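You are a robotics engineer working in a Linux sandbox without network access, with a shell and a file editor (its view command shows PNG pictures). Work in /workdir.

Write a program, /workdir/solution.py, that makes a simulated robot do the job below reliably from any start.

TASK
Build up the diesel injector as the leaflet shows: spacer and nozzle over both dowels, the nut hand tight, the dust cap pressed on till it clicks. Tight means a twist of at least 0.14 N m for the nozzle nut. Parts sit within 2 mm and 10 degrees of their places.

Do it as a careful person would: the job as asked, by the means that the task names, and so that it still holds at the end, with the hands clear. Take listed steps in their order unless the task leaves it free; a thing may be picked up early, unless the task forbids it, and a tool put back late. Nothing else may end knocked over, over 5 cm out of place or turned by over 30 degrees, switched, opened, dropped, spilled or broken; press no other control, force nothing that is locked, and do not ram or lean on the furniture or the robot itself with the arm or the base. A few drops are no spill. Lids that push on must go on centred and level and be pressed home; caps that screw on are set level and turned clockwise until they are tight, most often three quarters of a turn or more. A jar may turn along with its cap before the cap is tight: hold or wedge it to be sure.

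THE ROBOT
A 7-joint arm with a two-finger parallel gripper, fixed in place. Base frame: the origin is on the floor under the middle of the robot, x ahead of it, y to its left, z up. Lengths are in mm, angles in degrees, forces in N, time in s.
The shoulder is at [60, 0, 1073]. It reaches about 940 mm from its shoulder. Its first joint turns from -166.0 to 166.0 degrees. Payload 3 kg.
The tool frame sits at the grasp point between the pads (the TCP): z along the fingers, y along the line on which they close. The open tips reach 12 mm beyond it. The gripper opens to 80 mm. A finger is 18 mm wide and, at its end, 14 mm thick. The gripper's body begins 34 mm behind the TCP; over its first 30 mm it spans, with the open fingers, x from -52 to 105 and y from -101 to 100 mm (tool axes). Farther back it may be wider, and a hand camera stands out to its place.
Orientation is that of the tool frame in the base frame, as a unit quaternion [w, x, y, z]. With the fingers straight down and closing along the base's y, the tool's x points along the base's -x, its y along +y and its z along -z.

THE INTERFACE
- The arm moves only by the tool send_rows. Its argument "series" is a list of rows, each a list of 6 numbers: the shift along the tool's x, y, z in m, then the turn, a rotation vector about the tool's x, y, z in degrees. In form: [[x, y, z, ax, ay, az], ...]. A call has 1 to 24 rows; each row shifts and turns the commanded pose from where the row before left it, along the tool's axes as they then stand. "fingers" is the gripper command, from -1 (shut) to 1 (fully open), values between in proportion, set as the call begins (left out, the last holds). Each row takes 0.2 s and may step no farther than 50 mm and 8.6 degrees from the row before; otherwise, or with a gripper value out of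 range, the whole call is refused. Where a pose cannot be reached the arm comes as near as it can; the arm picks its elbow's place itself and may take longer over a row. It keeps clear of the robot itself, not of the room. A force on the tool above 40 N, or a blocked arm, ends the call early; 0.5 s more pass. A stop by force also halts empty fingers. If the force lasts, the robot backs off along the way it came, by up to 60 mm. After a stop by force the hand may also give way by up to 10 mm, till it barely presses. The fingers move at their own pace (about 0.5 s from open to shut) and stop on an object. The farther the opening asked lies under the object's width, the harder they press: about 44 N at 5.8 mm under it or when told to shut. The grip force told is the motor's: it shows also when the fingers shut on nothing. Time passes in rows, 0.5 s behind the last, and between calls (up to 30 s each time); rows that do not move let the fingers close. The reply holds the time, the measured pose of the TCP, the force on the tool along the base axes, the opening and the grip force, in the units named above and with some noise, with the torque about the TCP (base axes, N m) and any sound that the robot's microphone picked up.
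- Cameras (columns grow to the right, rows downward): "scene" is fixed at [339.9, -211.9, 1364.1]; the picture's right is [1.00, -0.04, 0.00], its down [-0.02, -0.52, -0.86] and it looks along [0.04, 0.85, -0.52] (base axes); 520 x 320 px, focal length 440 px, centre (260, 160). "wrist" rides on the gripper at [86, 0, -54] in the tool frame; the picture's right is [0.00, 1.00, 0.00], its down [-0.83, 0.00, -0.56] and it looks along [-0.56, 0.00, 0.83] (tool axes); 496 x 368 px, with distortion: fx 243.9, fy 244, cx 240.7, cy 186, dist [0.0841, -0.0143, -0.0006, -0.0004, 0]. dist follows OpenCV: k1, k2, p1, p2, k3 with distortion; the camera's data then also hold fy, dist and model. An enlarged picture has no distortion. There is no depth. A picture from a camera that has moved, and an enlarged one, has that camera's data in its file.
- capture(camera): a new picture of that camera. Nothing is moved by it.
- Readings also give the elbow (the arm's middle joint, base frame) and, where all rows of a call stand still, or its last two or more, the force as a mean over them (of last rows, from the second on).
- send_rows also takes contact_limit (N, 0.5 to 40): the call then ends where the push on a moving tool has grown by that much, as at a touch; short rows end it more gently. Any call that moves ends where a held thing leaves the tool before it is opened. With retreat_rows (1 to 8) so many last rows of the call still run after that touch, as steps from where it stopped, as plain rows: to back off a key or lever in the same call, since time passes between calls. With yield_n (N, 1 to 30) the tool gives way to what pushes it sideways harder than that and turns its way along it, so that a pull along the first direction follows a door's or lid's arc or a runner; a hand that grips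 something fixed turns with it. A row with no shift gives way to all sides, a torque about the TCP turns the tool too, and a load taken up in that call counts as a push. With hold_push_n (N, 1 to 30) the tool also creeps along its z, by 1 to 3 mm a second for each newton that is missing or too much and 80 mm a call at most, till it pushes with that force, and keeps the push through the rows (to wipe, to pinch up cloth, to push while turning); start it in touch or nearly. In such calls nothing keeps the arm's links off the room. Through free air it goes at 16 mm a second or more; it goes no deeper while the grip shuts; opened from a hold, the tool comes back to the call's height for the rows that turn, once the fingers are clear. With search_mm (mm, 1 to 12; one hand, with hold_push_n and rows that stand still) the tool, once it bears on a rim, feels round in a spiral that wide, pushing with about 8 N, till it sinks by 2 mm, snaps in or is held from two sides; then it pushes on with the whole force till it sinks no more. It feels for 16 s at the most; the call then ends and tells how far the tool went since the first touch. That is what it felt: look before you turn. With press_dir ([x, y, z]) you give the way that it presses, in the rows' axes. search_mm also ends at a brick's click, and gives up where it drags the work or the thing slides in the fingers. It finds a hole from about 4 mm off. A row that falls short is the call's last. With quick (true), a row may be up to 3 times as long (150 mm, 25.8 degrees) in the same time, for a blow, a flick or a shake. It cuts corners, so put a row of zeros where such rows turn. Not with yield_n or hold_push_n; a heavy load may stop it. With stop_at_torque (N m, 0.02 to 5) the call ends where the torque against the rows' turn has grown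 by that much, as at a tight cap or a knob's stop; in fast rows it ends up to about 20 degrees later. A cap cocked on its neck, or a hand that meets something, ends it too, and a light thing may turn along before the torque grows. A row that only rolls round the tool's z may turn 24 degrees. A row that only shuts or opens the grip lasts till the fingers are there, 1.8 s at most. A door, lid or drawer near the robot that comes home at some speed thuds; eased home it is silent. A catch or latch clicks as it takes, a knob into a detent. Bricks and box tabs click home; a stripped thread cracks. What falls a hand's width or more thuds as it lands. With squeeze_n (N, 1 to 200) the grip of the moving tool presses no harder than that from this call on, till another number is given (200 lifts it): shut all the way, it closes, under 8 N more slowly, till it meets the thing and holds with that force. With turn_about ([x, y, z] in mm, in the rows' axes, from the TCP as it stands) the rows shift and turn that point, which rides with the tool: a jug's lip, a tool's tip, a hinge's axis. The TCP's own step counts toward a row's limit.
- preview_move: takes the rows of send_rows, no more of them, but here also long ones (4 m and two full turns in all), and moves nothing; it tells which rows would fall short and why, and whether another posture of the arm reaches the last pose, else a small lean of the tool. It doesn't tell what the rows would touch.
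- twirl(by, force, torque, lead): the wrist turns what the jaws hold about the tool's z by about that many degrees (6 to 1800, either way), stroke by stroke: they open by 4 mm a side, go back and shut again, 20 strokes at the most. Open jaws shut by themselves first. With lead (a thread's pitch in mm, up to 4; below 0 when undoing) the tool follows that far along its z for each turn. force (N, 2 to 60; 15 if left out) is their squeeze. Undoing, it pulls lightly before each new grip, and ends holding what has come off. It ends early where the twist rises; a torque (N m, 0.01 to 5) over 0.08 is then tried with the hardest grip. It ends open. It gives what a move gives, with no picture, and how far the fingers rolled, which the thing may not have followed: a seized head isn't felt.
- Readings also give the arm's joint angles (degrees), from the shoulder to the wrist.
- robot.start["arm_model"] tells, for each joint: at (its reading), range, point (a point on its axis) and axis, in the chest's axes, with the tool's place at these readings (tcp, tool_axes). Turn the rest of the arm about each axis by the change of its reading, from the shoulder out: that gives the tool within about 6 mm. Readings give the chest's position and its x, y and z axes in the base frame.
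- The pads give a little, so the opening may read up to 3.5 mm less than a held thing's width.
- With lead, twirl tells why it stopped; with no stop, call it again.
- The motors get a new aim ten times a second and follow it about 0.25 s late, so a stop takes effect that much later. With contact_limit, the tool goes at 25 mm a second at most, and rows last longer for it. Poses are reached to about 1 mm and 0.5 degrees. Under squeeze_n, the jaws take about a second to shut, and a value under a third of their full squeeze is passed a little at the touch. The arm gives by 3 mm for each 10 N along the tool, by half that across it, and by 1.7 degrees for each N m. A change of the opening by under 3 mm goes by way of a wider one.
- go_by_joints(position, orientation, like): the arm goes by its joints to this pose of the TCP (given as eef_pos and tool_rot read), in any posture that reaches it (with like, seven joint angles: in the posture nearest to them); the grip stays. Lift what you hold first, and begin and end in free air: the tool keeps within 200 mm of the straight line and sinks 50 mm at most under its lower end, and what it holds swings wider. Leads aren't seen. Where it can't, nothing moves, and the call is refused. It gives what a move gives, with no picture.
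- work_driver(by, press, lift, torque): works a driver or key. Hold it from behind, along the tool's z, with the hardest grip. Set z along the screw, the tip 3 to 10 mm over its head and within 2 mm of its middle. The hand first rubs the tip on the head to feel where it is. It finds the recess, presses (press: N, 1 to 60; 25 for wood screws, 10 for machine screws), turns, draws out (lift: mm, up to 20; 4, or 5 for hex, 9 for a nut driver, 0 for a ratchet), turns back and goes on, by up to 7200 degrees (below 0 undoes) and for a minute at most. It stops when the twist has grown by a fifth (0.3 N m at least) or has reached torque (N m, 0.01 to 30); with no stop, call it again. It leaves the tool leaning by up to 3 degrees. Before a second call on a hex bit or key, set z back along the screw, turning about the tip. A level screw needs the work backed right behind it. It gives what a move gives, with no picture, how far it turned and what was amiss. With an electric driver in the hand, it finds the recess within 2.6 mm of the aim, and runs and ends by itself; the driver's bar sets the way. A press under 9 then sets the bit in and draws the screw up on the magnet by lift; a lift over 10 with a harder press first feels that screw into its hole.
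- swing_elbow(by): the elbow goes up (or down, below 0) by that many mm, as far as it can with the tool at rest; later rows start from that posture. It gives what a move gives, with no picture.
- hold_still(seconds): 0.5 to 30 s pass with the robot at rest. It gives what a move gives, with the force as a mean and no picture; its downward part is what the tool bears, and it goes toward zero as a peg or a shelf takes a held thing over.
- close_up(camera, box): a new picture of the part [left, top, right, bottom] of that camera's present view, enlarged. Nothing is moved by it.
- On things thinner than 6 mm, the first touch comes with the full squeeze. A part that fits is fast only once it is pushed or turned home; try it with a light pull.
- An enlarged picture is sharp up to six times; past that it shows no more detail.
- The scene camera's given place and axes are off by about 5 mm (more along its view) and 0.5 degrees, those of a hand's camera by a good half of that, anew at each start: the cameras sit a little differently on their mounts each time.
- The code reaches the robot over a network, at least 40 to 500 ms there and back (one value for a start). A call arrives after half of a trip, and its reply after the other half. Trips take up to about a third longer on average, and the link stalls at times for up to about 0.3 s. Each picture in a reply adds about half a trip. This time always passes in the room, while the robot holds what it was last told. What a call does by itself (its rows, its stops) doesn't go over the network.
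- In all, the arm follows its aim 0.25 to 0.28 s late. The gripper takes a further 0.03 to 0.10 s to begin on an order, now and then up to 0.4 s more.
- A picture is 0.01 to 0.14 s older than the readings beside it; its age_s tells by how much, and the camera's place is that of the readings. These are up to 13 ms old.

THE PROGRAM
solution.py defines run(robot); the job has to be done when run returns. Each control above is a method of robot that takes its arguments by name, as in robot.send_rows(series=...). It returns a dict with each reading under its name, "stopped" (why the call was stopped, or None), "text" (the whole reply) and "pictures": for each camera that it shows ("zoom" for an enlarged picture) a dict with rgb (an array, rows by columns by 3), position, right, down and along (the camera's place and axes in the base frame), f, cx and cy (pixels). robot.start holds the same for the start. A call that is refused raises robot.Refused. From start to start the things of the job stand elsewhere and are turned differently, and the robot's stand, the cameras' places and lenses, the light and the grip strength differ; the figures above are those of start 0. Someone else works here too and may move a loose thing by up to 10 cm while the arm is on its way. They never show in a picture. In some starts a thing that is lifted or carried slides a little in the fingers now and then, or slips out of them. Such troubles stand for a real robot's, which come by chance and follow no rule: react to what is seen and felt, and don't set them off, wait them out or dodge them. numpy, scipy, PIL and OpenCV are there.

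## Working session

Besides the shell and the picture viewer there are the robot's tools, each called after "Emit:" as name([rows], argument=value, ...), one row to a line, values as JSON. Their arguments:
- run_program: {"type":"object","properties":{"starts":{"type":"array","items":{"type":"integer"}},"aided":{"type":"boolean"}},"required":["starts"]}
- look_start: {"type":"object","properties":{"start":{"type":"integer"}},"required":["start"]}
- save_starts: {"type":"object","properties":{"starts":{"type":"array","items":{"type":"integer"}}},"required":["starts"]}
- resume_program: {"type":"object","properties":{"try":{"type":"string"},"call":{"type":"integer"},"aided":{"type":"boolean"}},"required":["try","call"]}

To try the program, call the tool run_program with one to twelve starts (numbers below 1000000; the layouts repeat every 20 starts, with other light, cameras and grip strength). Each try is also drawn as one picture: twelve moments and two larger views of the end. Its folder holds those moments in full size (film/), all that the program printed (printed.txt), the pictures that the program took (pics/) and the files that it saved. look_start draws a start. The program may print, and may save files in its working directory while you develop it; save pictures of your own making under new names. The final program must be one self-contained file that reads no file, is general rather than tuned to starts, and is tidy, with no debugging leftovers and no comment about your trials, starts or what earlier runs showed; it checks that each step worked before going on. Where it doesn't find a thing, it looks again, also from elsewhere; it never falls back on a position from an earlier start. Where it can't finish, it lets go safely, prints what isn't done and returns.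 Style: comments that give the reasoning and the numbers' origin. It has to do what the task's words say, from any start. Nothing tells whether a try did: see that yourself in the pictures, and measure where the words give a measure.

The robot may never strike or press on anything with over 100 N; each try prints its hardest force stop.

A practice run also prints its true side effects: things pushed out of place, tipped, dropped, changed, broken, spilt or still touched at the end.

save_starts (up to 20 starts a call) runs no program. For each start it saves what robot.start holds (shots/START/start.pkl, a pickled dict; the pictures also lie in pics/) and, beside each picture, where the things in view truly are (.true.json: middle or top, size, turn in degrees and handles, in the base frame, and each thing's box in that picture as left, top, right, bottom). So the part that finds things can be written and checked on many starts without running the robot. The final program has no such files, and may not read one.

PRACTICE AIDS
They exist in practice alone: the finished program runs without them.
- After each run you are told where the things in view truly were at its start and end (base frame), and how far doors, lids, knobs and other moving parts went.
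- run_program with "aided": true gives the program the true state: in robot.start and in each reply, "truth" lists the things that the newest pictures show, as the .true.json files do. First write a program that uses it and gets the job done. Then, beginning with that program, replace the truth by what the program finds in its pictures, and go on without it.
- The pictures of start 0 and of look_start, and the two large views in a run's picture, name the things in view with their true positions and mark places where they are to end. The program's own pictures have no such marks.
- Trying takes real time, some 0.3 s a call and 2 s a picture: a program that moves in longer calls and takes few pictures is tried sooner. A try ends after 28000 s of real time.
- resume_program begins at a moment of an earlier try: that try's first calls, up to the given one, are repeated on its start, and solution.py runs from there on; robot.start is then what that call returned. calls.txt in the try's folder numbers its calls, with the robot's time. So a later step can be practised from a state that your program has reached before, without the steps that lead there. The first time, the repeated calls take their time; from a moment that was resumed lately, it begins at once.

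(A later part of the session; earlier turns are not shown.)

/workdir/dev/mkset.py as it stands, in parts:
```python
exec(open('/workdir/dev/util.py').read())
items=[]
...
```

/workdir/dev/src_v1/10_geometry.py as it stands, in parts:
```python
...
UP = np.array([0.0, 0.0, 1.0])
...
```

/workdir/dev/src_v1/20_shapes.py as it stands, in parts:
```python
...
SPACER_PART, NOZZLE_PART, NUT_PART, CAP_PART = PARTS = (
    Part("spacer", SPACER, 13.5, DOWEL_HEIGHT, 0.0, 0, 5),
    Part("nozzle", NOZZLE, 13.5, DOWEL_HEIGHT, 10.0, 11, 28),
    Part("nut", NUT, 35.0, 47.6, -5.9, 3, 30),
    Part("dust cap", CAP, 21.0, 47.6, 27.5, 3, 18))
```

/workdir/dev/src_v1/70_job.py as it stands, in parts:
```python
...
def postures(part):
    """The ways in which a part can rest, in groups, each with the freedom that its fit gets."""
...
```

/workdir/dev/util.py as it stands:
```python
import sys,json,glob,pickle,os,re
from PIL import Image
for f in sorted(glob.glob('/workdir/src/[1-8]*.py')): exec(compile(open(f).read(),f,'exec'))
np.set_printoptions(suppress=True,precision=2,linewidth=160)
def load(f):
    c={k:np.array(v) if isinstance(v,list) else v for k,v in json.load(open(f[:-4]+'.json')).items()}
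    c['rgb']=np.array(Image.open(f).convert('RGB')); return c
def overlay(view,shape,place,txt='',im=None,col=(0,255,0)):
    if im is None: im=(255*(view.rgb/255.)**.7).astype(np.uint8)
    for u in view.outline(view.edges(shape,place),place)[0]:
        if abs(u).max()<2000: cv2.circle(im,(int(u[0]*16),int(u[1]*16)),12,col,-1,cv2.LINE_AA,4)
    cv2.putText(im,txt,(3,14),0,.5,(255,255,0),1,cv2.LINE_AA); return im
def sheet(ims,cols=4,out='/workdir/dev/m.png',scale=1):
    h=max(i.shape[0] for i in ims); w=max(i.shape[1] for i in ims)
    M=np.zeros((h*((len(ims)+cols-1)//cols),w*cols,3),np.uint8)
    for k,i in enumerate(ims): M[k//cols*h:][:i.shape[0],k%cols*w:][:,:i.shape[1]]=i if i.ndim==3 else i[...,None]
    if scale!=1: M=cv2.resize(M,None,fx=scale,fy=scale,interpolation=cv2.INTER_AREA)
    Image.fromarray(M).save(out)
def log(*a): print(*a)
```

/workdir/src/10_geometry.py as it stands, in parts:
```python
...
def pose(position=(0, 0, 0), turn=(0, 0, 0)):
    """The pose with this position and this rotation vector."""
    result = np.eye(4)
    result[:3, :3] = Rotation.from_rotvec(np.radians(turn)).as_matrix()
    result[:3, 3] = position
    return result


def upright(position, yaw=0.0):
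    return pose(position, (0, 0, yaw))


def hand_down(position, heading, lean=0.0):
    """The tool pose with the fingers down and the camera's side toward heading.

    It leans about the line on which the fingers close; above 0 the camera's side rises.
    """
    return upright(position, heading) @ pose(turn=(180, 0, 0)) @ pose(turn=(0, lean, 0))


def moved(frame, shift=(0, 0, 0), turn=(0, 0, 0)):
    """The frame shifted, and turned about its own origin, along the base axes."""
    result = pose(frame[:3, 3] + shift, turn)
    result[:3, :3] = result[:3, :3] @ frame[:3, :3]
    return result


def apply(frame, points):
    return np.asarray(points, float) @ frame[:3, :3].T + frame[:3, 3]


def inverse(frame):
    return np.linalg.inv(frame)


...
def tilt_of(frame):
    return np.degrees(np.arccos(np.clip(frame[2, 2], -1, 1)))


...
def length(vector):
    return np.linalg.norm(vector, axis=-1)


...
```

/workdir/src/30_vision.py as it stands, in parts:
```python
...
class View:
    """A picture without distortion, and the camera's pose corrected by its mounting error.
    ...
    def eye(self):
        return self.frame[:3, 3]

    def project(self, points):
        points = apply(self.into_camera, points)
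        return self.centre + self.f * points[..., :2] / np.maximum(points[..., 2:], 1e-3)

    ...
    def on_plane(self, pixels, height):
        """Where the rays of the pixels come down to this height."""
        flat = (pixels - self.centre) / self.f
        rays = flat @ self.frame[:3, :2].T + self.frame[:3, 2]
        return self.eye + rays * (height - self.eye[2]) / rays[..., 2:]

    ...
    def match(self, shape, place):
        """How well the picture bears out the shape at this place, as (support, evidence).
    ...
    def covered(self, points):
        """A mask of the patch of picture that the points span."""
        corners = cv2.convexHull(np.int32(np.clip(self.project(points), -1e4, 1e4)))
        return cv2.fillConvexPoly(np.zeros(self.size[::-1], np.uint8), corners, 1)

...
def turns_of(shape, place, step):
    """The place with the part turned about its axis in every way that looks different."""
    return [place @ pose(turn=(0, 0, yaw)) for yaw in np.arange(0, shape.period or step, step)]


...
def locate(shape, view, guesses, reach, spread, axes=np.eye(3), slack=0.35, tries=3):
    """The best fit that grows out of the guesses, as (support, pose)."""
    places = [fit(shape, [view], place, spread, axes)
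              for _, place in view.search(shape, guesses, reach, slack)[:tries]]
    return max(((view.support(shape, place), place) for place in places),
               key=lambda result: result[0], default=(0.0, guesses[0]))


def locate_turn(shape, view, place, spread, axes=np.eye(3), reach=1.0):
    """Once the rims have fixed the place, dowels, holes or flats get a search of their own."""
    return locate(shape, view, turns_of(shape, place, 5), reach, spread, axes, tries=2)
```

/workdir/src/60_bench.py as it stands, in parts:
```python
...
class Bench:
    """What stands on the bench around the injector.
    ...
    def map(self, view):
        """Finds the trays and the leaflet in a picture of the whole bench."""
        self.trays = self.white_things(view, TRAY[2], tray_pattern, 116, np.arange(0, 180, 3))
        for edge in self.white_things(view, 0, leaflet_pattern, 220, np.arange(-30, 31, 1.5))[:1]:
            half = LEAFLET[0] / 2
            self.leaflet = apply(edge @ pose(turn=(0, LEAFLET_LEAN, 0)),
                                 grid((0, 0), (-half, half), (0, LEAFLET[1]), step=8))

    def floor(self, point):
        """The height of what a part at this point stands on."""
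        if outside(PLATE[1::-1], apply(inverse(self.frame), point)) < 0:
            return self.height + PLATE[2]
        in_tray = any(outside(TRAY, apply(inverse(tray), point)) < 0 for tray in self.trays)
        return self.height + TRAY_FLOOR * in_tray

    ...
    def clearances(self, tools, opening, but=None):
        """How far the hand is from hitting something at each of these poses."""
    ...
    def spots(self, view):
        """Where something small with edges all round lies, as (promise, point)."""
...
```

```bash
cd /workdir && cat > src/65_finding.py <<'E'


# ---------------------------------------------------------------- telling the loose parts apart

STANDING = (3, 3, 1.5, 0, 0, 5)     # how far a fit may shift and turn a part that stands
LYING = (3, 3, 2, 6, 6, 6)
Sight = namedtuple("Sight", "part place support evidence")


def lowered(shape, place, floor):
    """The place moved up or down till the part touches the floor."""
    return moved(place, (floor - apply(place, shape.points)[:, 2].min()) * UP)


def middle_of(part, place):
    return apply(place, part.shape.height / 2 * UP)


def freedom(place):
    return LYING if 30 < tilt_of(place) < 150 else STANDING


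def standing(part):
    yield turns_of(part.shape, np.eye(4), 30)


def fallen(part):
    if part in (NUT_PART, CAP_PART):    # the nozzle can't stand on its tip; the spacer has no up
        yield turns_of(part.shape, pose(turn=(180, 0, 0)), 30)
    on_side = pose(turn=(0, 90 + part.slope, 0))
    yield [upright(0, heading) @ on_side for heading in range(0, 360, 10)]


def colour_of(view, part, place):
    patch = view.covered(apply(place, part.shape.points)) > 0
    return np.median(view.rgb[patch], 0).astype(float) if patch.any() else np.zeros(3)


def sights(bench, view, point, reach, parts, postures):
    """How the parts, resting in these postures, fit the picture near point."""
    def on_floor(part, place, near):
        """The place put on the floor there, with its middle on the ray through near."""
        place = lowered(part.shape, place, bench.floor(near))
        middle = middle_of(part, place)
        return moved(place, view.on_plane(view.project(near), middle[2]) - middle)

    rough = []
    for part in parts:
        for turned in postures(part):
            guesses = [on_floor(part, place, point) for place in turned]
            _, place = locate(part.shape, view, guesses, reach, freedom(turned[0]), slack=1, tries=2)
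            rough.append((view.match(part.shape, place)[1], part, place))
    for _, part, place in sorted(rough, key=lambda entry: -entry[0])[:2]:
        # Its own floor may be another than that of the point at which the search began.
        place = on_floor(part, place, middle_of(part, place))
        _, place = locate_turn(part.shape, view, place, freedom(place), reach=3)
        yield Sight(part, place, *view.match(part.shape, place))
E
cat > dev/t9.py <<'E'
exec(open('/workdir/dev/util.py').read())
import time
items=pickle.load(open('dev/set1.pkl','rb'))
part=int(sys.argv[1]); out=[]
t=time.process_time()
for n,(f,E,(body,trays,leaf),pt,lab) in enumerate(items):
    if n%2!=part or (lab=='-' and n%6>1): continue
    b=Bench(body); b.trays=trays; b.leaflet=leaf
    v=View(load(f),E)
    t0=time.process_time(); a=list(sights(b,v,pt,22,PARTS,standing)); t1=time.process_time(); c=list(sights(b,v,pt,22,PARTS,fallen)); t2=time.process_time()
    out.append((f,lab,[(s.part.name,s.place,s.support,s.evidence,colour_of(v,s.part,s.place)) for s in a+c],np.median(v.rgb.reshape(-1,3),0),t1-t0,t2-t1))
pickle.dump(out,open(f'dev/res{part}.pkl','wb'))
E
export OMP_NUM_THREADS=1 OPENBLAS_NUM_THREADS=1; time (python3 dev/t9.py 0 & python3 dev/t9.py 1; wait)
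cat > dev/t9b.py <<'E'
exec(open('/workdir/dev/util.py').read())
out=sum((pickle.load(open(f'dev/res{k}.pkl','rb')) for k in (0,1)),[])
print(np.mean([o[4] for o in out]),np.mean([o[5] for o in out]))
for f,lab,ss,bg,*_ in sorted(out,key=lambda o:(o[1],o[0])):
    ss=sorted(ss,key=lambda s:-s[3])
    if lab!='-' or max(s[2] for s in ss)>.42:
        print(f[9:-9].replace('/pics',''),lab[-6:],' | '.join(f"{s[0][-6:]} {tilt_of(s[1]):.0f} {s[2]:.2f} {s[3]:.0f}" for s in ss[:3]),ss[0][4].astype(int),bg.astype(int))
E
python3 dev/t9b.py
```

```text
0.7833332965025116 2.1299061273316586
start0/179 - nut 94 0.69 99 | spacer 89 0.72 28 | st cap 0 0.46 24 [74 71 69] [92 90 86]
start0/188 - spacer 92 0.48 27 | nozzle 101 0.17 -2 | spacer 0 0.19 -31 [148 140 127] [93 91 86]
start0/194 - spacer 95 0.47 17 | st cap 107 0.33 -2 | spacer 0 0.20 -31 [197 187 172] [75 74 70]
start0/241 - spacer 0 0.49 34 | spacer 94 -0.08 28 | st cap 92 0.35 9 [65 72 79] [87 87 83]
start0/249 - spacer 0 0.55 43 | spacer 95 0.01 9 | st cap 180 0.39 7 [50 50 54] [82 82 78]
start0/282 - nut 91 0.68 90 | st cap 92 0.51 24 | st cap 0 0.34 -8 [75 73 70] [94 93 89]
start0/350 - spacer 0 0.52 33 | st cap 99 0.41 20 | nozzle 98 0.13 14 [51 51 55] [87 88 86]
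start0/353 - spacer 0 0.46 28 | st cap 98 0.42 21 | spacer 90 0.31 7 [69 76 85] [90 91 87]
start0/423 - spacer 0 0.43 24 | spacer 94 0.50 10 | st cap 99 0.39 -0 [68 82 98] [84 83 79]
start0/462 - spacer 0 0.42 24 | spacer 94 0.47 12 | st cap 103 0.28 -6 [ 72  86 102] [89 88 84]
start0/525 - spacer 87 -0.12 35 | nut 180 0.44 12 | st cap 0 0.40 5 [107 131 151] [87 85 81]
start1/053 - spacer 0 0.50 40 | spacer 95 0.06 11 | nozzle 0 0.35 8 [59 67 78] [81 86 87]
start1/054 - spacer 0 0.52 35 | spacer 84 0.13 13 | st cap 180 0.43 9 [51 51 54] [79 84 84]
start1/128 - nut 0 0.57 103 | nut 180 0.50 22 | st cap 180 0.46 22 [43 46 49] [86 90 91]
start1/152 - spacer 86 0.36 43 | spacer 0 0.48 26 | nozzle 104 0.20 11 [ 86 115 145] [78 85 86]
start1/194 - nozzle 0 0.86 129 | spacer 0 0.71 84 | st cap 180 0.57 31 [131 134 132] [88 92 92]
start2/105 - spacer 0 0.53 35 | nut 94 0.35 11 | spacer 83 0.12 9 [57 49 48] [91 81 70]
start2/120 - st cap 105 0.46 27 | spacer 0 0.44 15 | nozzle 99 0.07 7 [ 94 108 119] [87 79 69]
start2/204 - nozzle 0 0.84 135 | spacer 0 0.69 77 | spacer 87 0.57 25 [111  96  81] [116 101  85]
start3/154 - spacer 0 0.84 102 | spacer 90 0.31 23 | nozzle 0 0.42 20 [128 128 125] [86 87 86]
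start3/299 - spacer 0 0.54 38 | spacer 85 0.20 11 | st cap 180 0.41 5 [51 51 54] [85 87 87]
start3/301 - spacer 0 0.49 37 | spacer 96 -0.13 36 | st cap 98 0.39 11 [67 76 88] [94 96 96]
start3/306 - spacer 0 0.88 103 | spacer 89 0.32 12 | st cap 96 0.39 6 [112 113 111] [81 82 81]
start3/307 - spacer 0 0.52 35 | spacer 86 0.55 14 | nozzle 100 0.19 7 [70 72 80] [102 105 104]
start3/313 - spacer 0 0.54 40 | spacer 93 0.46 13 | st cap 101 0.22 -1 [58 58 63] [95 98 97]
start3/319 - spacer 0 0.44 24 | spacer 90 0.33 12 | nozzle 102 0.14 10 [71 79 91] [ 96 101 102]
start3/411 - spacer 0 0.43 33 | st cap 90 0.36 10 | spacer 86 0.45 8 [61 60 58] [94 97 96]
start3/431 - nut 0 0.64 138 | st cap 180 0.44 38 | spacer 0 0.34 26 [38 38 40] [63 64 64]
start3/437 - spacer 0 0.41 25 | spacer 95 0.43 11 | st cap 94 0.32 -4 [ 82 100 116] [103 106 105]
start3/506 - spacer 0 0.43 24 | spacer 93 0.47 10 | st cap 103 0.29 -4 [ 77  96 118] [95 97 96]
start3/580 - spacer 0 0.53 38 | spacer 95 -0.11 35 | st cap 92 0.41 12 [68 75 86] [95 97 97]
start3/581 - spacer 0 0.53 37 | spacer 85 0.13 10 | st cap 180 0.41 6 [52 52 55] [87 89 89]
start3/587 - spacer 0 0.87 104 | spacer 89 0.27 10 | st cap 96 0.35 3 [104 105 102] [75 76 76]
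start3/592 - spacer 93 0.47 15 | nozzle 102 0.20 -10 | spacer 0 0.24 -30 [202 197 188] [76 76 75]
start3/731 - spacer 0 0.39 23 | spacer 95 0.44 10 | st cap 102 0.40 1 [ 71  87 100] [90 92 91]
start3/809 - spacer 0 0.53 36 | nut 93 0.36 9 | spacer 83 0.06 9 [53 53 57] [89 91 91]
start3/847 - nut 0 0.66 135 | st cap 180 0.45 31 | spacer 0 0.40 16 [31 31 33] [79 80 80]
start3/905 - nut 180 0.53 28 | st cap 180 0.39 11 | nozzle 0 0.38 2 [135 136 134] [90 92 92]
start3/912 - spacer 93 0.47 15 | nozzle 103 0.26 -5 | spacer 0 0.05 -38 [201 196 187] [75 75 74]
start0/047 nozzle nozzle 0 0.87 128 | spacer 0 0.66 73 | nozzle 96 0.32 22 [108 105 100] [85 83 79]
start0/433 nozzle nozzle 0 0.42 12 | spacer 92 -0.19 4 | nozzle 101 0.28 -1 [133 128 120] [84 82 78]
start0/473 nozzle nozzle 0 0.44 17 | spacer 90 0.15 12 | nozzle 104 0.27 -2 [126 121 114] [80 78 73]
start1/045 nozzle nozzle 0 0.86 119 | spacer 0 0.60 58 | nozzle 93 0.26 19 [80 83 84] [71 74 74]
start2/168 nozzle nozzle 0 0.81 113 | spacer 0 0.54 56 | spacer 92 0.40 2 [92 81 70] [90 80 69]
start3/044 nozzle nozzle 0 0.89 133 | spacer 0 0.63 68 | st cap 180 0.52 26 [130 129 126] [90 92 91]
start3/087 nozzle nozzle 0 0.79 122 | spacer 0 0.90 117 | st cap 180 0.61 27 [131 131 128] [86 87 87]
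start3/136 nozzle nozzle 0 0.80 122 | spacer 0 0.92 121 | st cap 180 0.57 29 [159 159 155] [105 106 106]
start3/186 nozzle spacer 0 0.92 120 | nozzle 0 0.79 118 | st cap 180 0.59 30 [141 141 138] [93 94 93]
start0/044 le nut nut 0 0.69 162 | spacer 0 0.47 34 | spacer 91 -0.13 21 [56 54 53] [89 87 83]
start1/059 le nut nut 0 0.61 107 | nut 180 0.49 25 | st cap 180 0.44 22 [43 46 49] [85 91 91]
start1/136 le nut nut 0 0.56 88 | st cap 180 0.53 23 | spacer 0 0.39 9 [49 51 55] [ 93  99 100]
start1/299 le nut nut 0 0.70 155 | nut 180 0.46 31 | spacer 0 0.26 16 [35 36 38] [84 89 89]
start2/045 le nut nut 0 0.70 169 | spacer 0 0.48 34 | nut 180 0.43 20 [43 37 32] [108  93  79]
start2/096 le nut nut 0 0.73 178 | spacer 0 0.50 35 | nut 180 0.46 22 [44 38 33] [111  96  81]
start2/169 le nut nut 0 0.73 158 | nut 180 0.39 21 | st cap 180 0.32 13 [36 30 26] [117 101  86]
start3/047 le nut nut 0 0.67 155 | spacer 0 0.39 36 | st cap 180 0.46 27 [37 37 39] [71 72 71]
start3/091 le nut nut 0 0.62 133 | nut 180 0.49 32 | st cap 180 0.44 29 [34 34 35] [82 83 82]
start3/140 le nut nut 0 0.66 145 | nut 180 0.50 30 | st cap 180 0.46 30 [31 31 32] [76 76 76]
start3/189 le nut nut 0 0.67 142 | st cap 180 0.52 34 | nut 180 0.47 29 [33 33 34] [80 81 80]
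start3/268 le nut nut 0 0.66 151 | spacer 0 0.41 40 | st cap 180 0.46 27 [39 39 41] [75 75 75]
start3/379 le nut nut 0 0.68 150 | nut 180 0.50 38 | st cap 180 0.40 35 [46 47 49] [82 83 82]
start3/407 le nut nut 0 0.67 139 | st cap 180 0.49 34 | nut 180 0.43 22 [31 31 32] [79 80 80]
start3/432 le nut nut 0 0.62 130 | nut 180 0.40 22 | st cap 180 0.31 13 [53 53 56] [90 91 90]
start3/495 le nut nut 0 0.67 145 | nut 180 0.51 36 | st cap 180 0.36 29 [49 50 52] [88 89 88]
start3/525 le nut nut 0 0.66 133 | st cap 180 0.54 39 | nut 180 0.44 20 [33 33 34] [83 84 83]
start3/575 le nut nut 0 0.69 161 | spacer 0 0.38 37 | st cap 180 0.47 27 [42 42 44] [80 81 80]
start3/726 le nut nut 0 0.65 139 | st cap 180 0.33 14 | spacer 95 0.09 -3 [48 48 51] [84 85 84]
start3/805 le nut nut 0 0.66 154 | spacer 0 0.34 30 | st cap 180 0.46 26 [46 46 48] [86 87 86]
start0/048 st cap st cap 0 0.92 122 | st cap 100 0.59 47 | st cap 180 0.58 30 [208  67  56] [106 102  96]
start0/230 st cap st cap 0 0.91 120 | st cap 101 0.60 47 | st cap 180 0.56 28 [199  64  53] [103  99  93]
start0/374 st cap st cap 0 0.63 80 | st cap 97 0.58 28 | spacer 93 0.54 14 [150  55  46] [98 97 91]
start0/413 st cap st cap 0 0.90 119 | st cap 102 0.61 48 | st cap 180 0.64 36 [201  62  51] [93 90 85]
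start0/454 st cap st cap 0 0.90 120 | st cap 102 0.61 47 | st cap 180 0.64 37 [207  64  53] [96 94 88]
start0/519 st cap st cap 0 0.91 121 | st cap 100 0.59 46 | st cap 180 0.55 27 [199  64  53] [101 101  95]
start1/047 st cap st cap 0 0.92 129 | st cap 180 0.57 26 | spacer 94 0.37 5 [234  92  82] [102 103 102]
start2/051 st cap st cap 0 0.91 125 | st cap 180 0.92 61 | nut 0 0.46 37 [249  81  61] [100  87  75]
start2/170 st cap st cap 0 0.91 131 | st cap 105 0.68 50 | st cap 180 0.44 14 [171  67  54] [100  87  74]
start3/045 st cap st cap 0 0.90 118 | st cap 99 0.57 39 | spacer 89 0.28 7 [142  53  46] [191 183 174]
start3/090 st cap st cap 0 0.81 99 | spacer 92 0.41 45 | st cap 89 0.53 27 [134  53  46] [98 93 89]
start3/138 st cap st cap 0 0.82 101 | st cap 89 0.54 26 | st cap 180 0.41 17 [138  54  47] [101  95  91]
start3/375 st cap st cap 0 0.91 127 | spacer 84 -0.14 26 | st cap 180 0.44 17 [175  64  54] [184 170 161]
start3/429 st cap st cap 0 0.92 129 | st cap 180 0.49 32 | nut 180 0.45 22 [183  64  55] [192 180 171]
start3/430 st cap st cap 0 0.91 128 | spacer 92 0.05 33 | st cap 180 0.44 26 [187  66  56] [184 171 163]
start3/493 st cap st cap 0 0.90 125 | spacer 92 0.14 37 | st cap 180 0.43 18 [168  61  52] [180 166 157]
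start3/574 st cap st cap 0 0.91 118 | st cap 95 0.62 47 | st cap 180 0.46 19 [153  57  49] [201 192 183]
start3/724 st cap st cap 0 0.92 129 | spacer 93 0.01 35 | st cap 180 0.45 28 [205  73  63] [215 203 192]
start0/045 r disc spacer 0 0.92 120 | nozzle 0 0.60 65 | st cap 180 0.58 34 [135 132 125] [90 88 84]
start1/044 r disc spacer 0 0.85 103 | nozzle 0 0.47 44 | spacer 94 0.64 21 [115 118 115] [76 80 80]
start2/046 r disc spacer 0 0.86 104 | nozzle 0 0.49 49 | spacer 95 0.63 20 [139 121 103] [101  88  75]
start3/094 r disc spacer 0 0.83 100 | nozzle 0 0.49 46 | spacer 89 0.23 20 [126 126 123] [83 84 83]
start3/142 r disc spacer 0 0.82 99 | nozzle 0 0.49 47 | spacer 101 0.38 27 [121 121 118] [80 80 79]
start3/381 r disc spacer 0 0.81 85 | nut 96 0.42 14 | nozzle 104 0.42 11 [117 118 115] [82 83 82]
start3/406 r disc spacer 0 0.90 115 | nozzle 0 0.50 50 | spacer 96 0.60 17 [129 129 126] [85 86 84]
start3/499 r disc spacer 0 0.81 84 | nozzle 103 0.43 13 | spacer 94 0.15 10 [113 113 110] [78 79 78]
start3/524 r disc spacer 0 0.91 115 | nozzle 0 0.52 53 | spacer 93 0.57 16 [132 132 128] [87 87 86]
start3/590 r disc spacer 0 0.86 101 | nozzle 0 0.51 49 | spacer 96 0.32 15 [109 110 108] [77 78 78]
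start3/846 r disc spacer 0 0.89 114 | nozzle 0 0.50 49 | spacer 97 0.55 16 [119 119 116] [78 79 78]
start3/914 r disc spacer 0 0.89 105 | nozzle 0 0.51 46 | spacer 95 0.32 12 [112 112 110] [79 81 80]
real	5m22.929s
user	9m50.609s
sys	0m1.324s
```

```bash
cd /workdir && cat dev/t7.py | head -30; ls runs/015_start0/ runs/015_start0/pics | tr '\n' ' '
```

```text
exec(open('/workdir/dev/util.py').read())
import time
ims=[]
for d in sorted(glob.glob('runs/01[56]_start*'),key=lambda s:int(s.split('start')[1])):
    z=sorted(glob.glob(d+'/pics/*zoom.png'))
    if len(z)<5: continue
    b,E,out,tool=pickle.load(open(d+'/cal.pkl','rb'))
    v=View(load(z[-5]),E)
    t=time.process_time(); B=Bench(b); B.map(v); t=time.process_time()-t
    n=int(d.split('start')[1]); T={}
    for f in glob.glob(f'shots/{n}/pics/*.true.json'): T.update({t['name']:t for t in json.load(open(f))['things']})
    S=sorted([s for f in z[-4:] for s in B.spots(View(load(f),E))],key=lambda s:-s[0])
    K=[]
    for s,p in S:
        q=apply(inverse(B.frame),p)
        if q[0]<215 and abs(q[1])<500 and all(length(p-k[1])>20 for k in K): K.append((s,p))
    res=[]
    for k in ('spacer disc','injector nozzle','nozzle nut','red dust cap'):
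        c=v.on_plane(v.project(np.array(T[k]['centre'])),752*UP)
        dd=[length(p-c) for s,p in K]; i=int(np.argmin(dd)); res.append(f'#{i} s{K[i][0]:.2f} d{dd[i]:.0f}')
    print(n,round(t,1),len(B.trays),len(B.leaflet),len(K),res)
    im=v.rgb.copy()
    for s,p in K:
        u=np.int32(v.project(p)); cv2.circle(im,tuple(map(int,u)),6,(0,255,0),1); cv2.putText(im,str(int(s*100)),(int(u[0])+6,int(u[1])),0,.35,(255,255,0),1,cv2.LINE_AA)
    ims.append(im)
sheet(ims[:8],4,scale=1)
runs/015_start0/: B.pkl cal.pkl calls.txt film film.png pics pr.pkl printed.txt solution.py  runs/015_start0/pics: 000_scene.json 000_scene.png 000_wrist.json 000_wrist.png 005_zoom.json 005_zoom.png 009_zoom.json 009_zoom.png 012_zoom.json 012_zoom.png 016_zoom.json 016_zoom.png 019_zoom.json 019_zoom.png 023_zoom.json 023_zoom.png 028_zoom.json 028_zoom.png 032_zoom.json 032_zoom.png 038_zoom.json 038_zoom.png 039_zoom.json 039_zoom.png 040_zoom.json 040_zoom.png 041_zoom.json 041_zoom.png 042_zoom.json 042_zoom.png 
```

```bash
cd /workdir && cat > dev/t10.py <<'E'
exec(open('/workdir/dev/util.py').read())
for d in sorted(glob.glob('runs/01[56]_start*'),key=lambda s:int(s.split('start')[1])):
    z=sorted(glob.glob(d+'/pics/*zoom.png'))
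    if len(z)<5: continue
    b,E,out,tool=pickle.load(open(d+'/cal.pkl','rb'))
    v=View(load(z[-5]),E); B=Bench(b); B.map(v)
    n=int(d.split('start')[1]); T={}
    for f in glob.glob(f'shots/{n}/pics/*.true.json'): T.update({t['name']:t for t in json.load(open(f))['things']})
    S=sorted([s for f in z[-4:] for s in B.spots(View(load(f),E))],key=lambda s:-s[0])
    K=[]
    for s,p in S:
        q=apply(inverse(B.frame),p)
        if q[0]>-240 and all(length(p-k[1])>20 for k in K): K.append((s,p))
    res=[]
    for k in ('spacer disc','injector nozzle','nozzle nut','red dust cap'):
        c=v.on_plane(v.project(np.array(T[k]['centre'])),752)
        dd=[length(p-c) for s,p in K]; i=int(np.argmin(dd)); res.append(f'#{i} {K[i][0]:.2f} {apply(inverse(B.frame),T[k]["centre"])[:2].round().astype(int)}')
    B.fixture=[]; 
    c=B.clearances([hand_down(b[:3,3]+14*UP,h) for h in range(0,360,15)],40).min()
    print(n,'r',round(length(b[:2,3])),'leaf clear',round(c),len(K),res)
E
python3 dev/t10.py
```

```text
0 r 705 leaf clear 59 27 ['#1 0.61 [-102    2]', '#2 0.57 [ 95 112]', '#0 0.70 [-93  94]', '#3 0.50 [ 91 -76]']
1 r 659 leaf clear 73 25 ['#0 0.55 [-76 328]', '#1 0.47 [113  95]', '#13 0.17 [ 83 -21]', '#3 0.43 [-141  -76]']
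2 r 662 leaf clear 80 25 ['#1 0.45 [ 90 -85]', '#3 0.23 [92  3]', '#0 0.68 [-145 -155]', '#2 0.35 [-189   12]']
3 r 559 leaf clear 85 25 ['#16 0.15 [100 127]', '#0 0.77 [-146  165]', '#3 0.51 [152  26]', '#2 0.51 [  60 -236]']
4 r 765 leaf clear 87 27 ['#0 0.56 [-195  103]', '#2 0.53 [-74 -75]', '#3 0.38 [  95 -236]', '#12 0.19 [93 -1]']
5 r 656 leaf clear 63 27 ['#1 0.56 [ 33 106]', '#0 0.63 [109  59]', '#2 0.51 [ 88 116]', '#4 0.41 [116 -60]']
6 r 605 leaf clear 73 28 ['#2 0.64 [ 16 154]', '#1 0.68 [ 80 121]', '#0 0.69 [-112  -41]', '#4 0.46 [ -67 -105]']
7 r 655 leaf clear 84 25 ['#2 0.53 [-26 318]', '#1 0.57 [95 83]', '#0 0.64 [-101   51]', '#3 0.50 [-85 -25]']
8 r 709 leaf clear 96 27 ['#15 0.19 [127 111]', '#0 0.61 [-87 -42]', '#1 0.57 [121 -42]', '#3 0.50 [-132 -126]']
9 r 715 leaf clear 75 23 ['#3 0.48 [ 47 -97]', '#1 0.65 [-179   29]', '#0 0.68 [-105   27]', '#2 0.51 [ -87 -335]']
11 r 555 leaf clear 81 27 ['#2 0.58 [-184  170]', '#0 0.74 [-153  -92]', '#1 0.65 [-136 -134]', '#3 0.52 [ -76 -125]']
12 r 609 leaf clear 76 27 ['#1 0.59 [ 92 230]', '#2 0.55 [114  29]', '#0 0.60 [ 130 -158]', '#3 0.43 [-130    4]']
13 r 659 leaf clear 81 27 ['#17 0.15 [130  22]', '#1 0.54 [120 -49]', '#0 0.66 [-125  -22]', '#2 0.48 [ -55 -100]']
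14 r 656 leaf clear 77 27 ['#2 0.56 [-119 -105]', '#0 0.71 [ 59 190]', '#1 0.56 [77 98]', '#4 0.43 [-147  -42]']
15 r 658 leaf clear 78 29 ['#1 0.58 [-146   31]', '#2 0.57 [116 289]', '#0 0.62 [-185  -98]', '#20 0.13 [108  -8]']
16 r 617 leaf clear 78 29 ['#3 0.53 [ 56 116]', '#2 0.53 [145 156]', '#1 0.63 [  39 -208]', '#5 0.43 [-150 -119]']
17 r 659 leaf clear 82 26 ['#3 0.48 [117 -45]', '#1 0.62 [ 76 181]', '#0 0.64 [-125  -67]', '#2 0.52 [ 119 -147]']
18 r 556 leaf clear 66 27 ['#1 0.60 [-81  84]', '#2 0.53 [-108  -35]', '#0 0.65 [-158   -5]', '#3 0.40 [-160  -66]']
19 r 709 leaf clear 80 26 ['#3 0.56 [-140   13]', '#1 0.63 [ 53 109]', '#2 0.61 [-94 -77]', '#4 0.49 [ -70 -279]']
```

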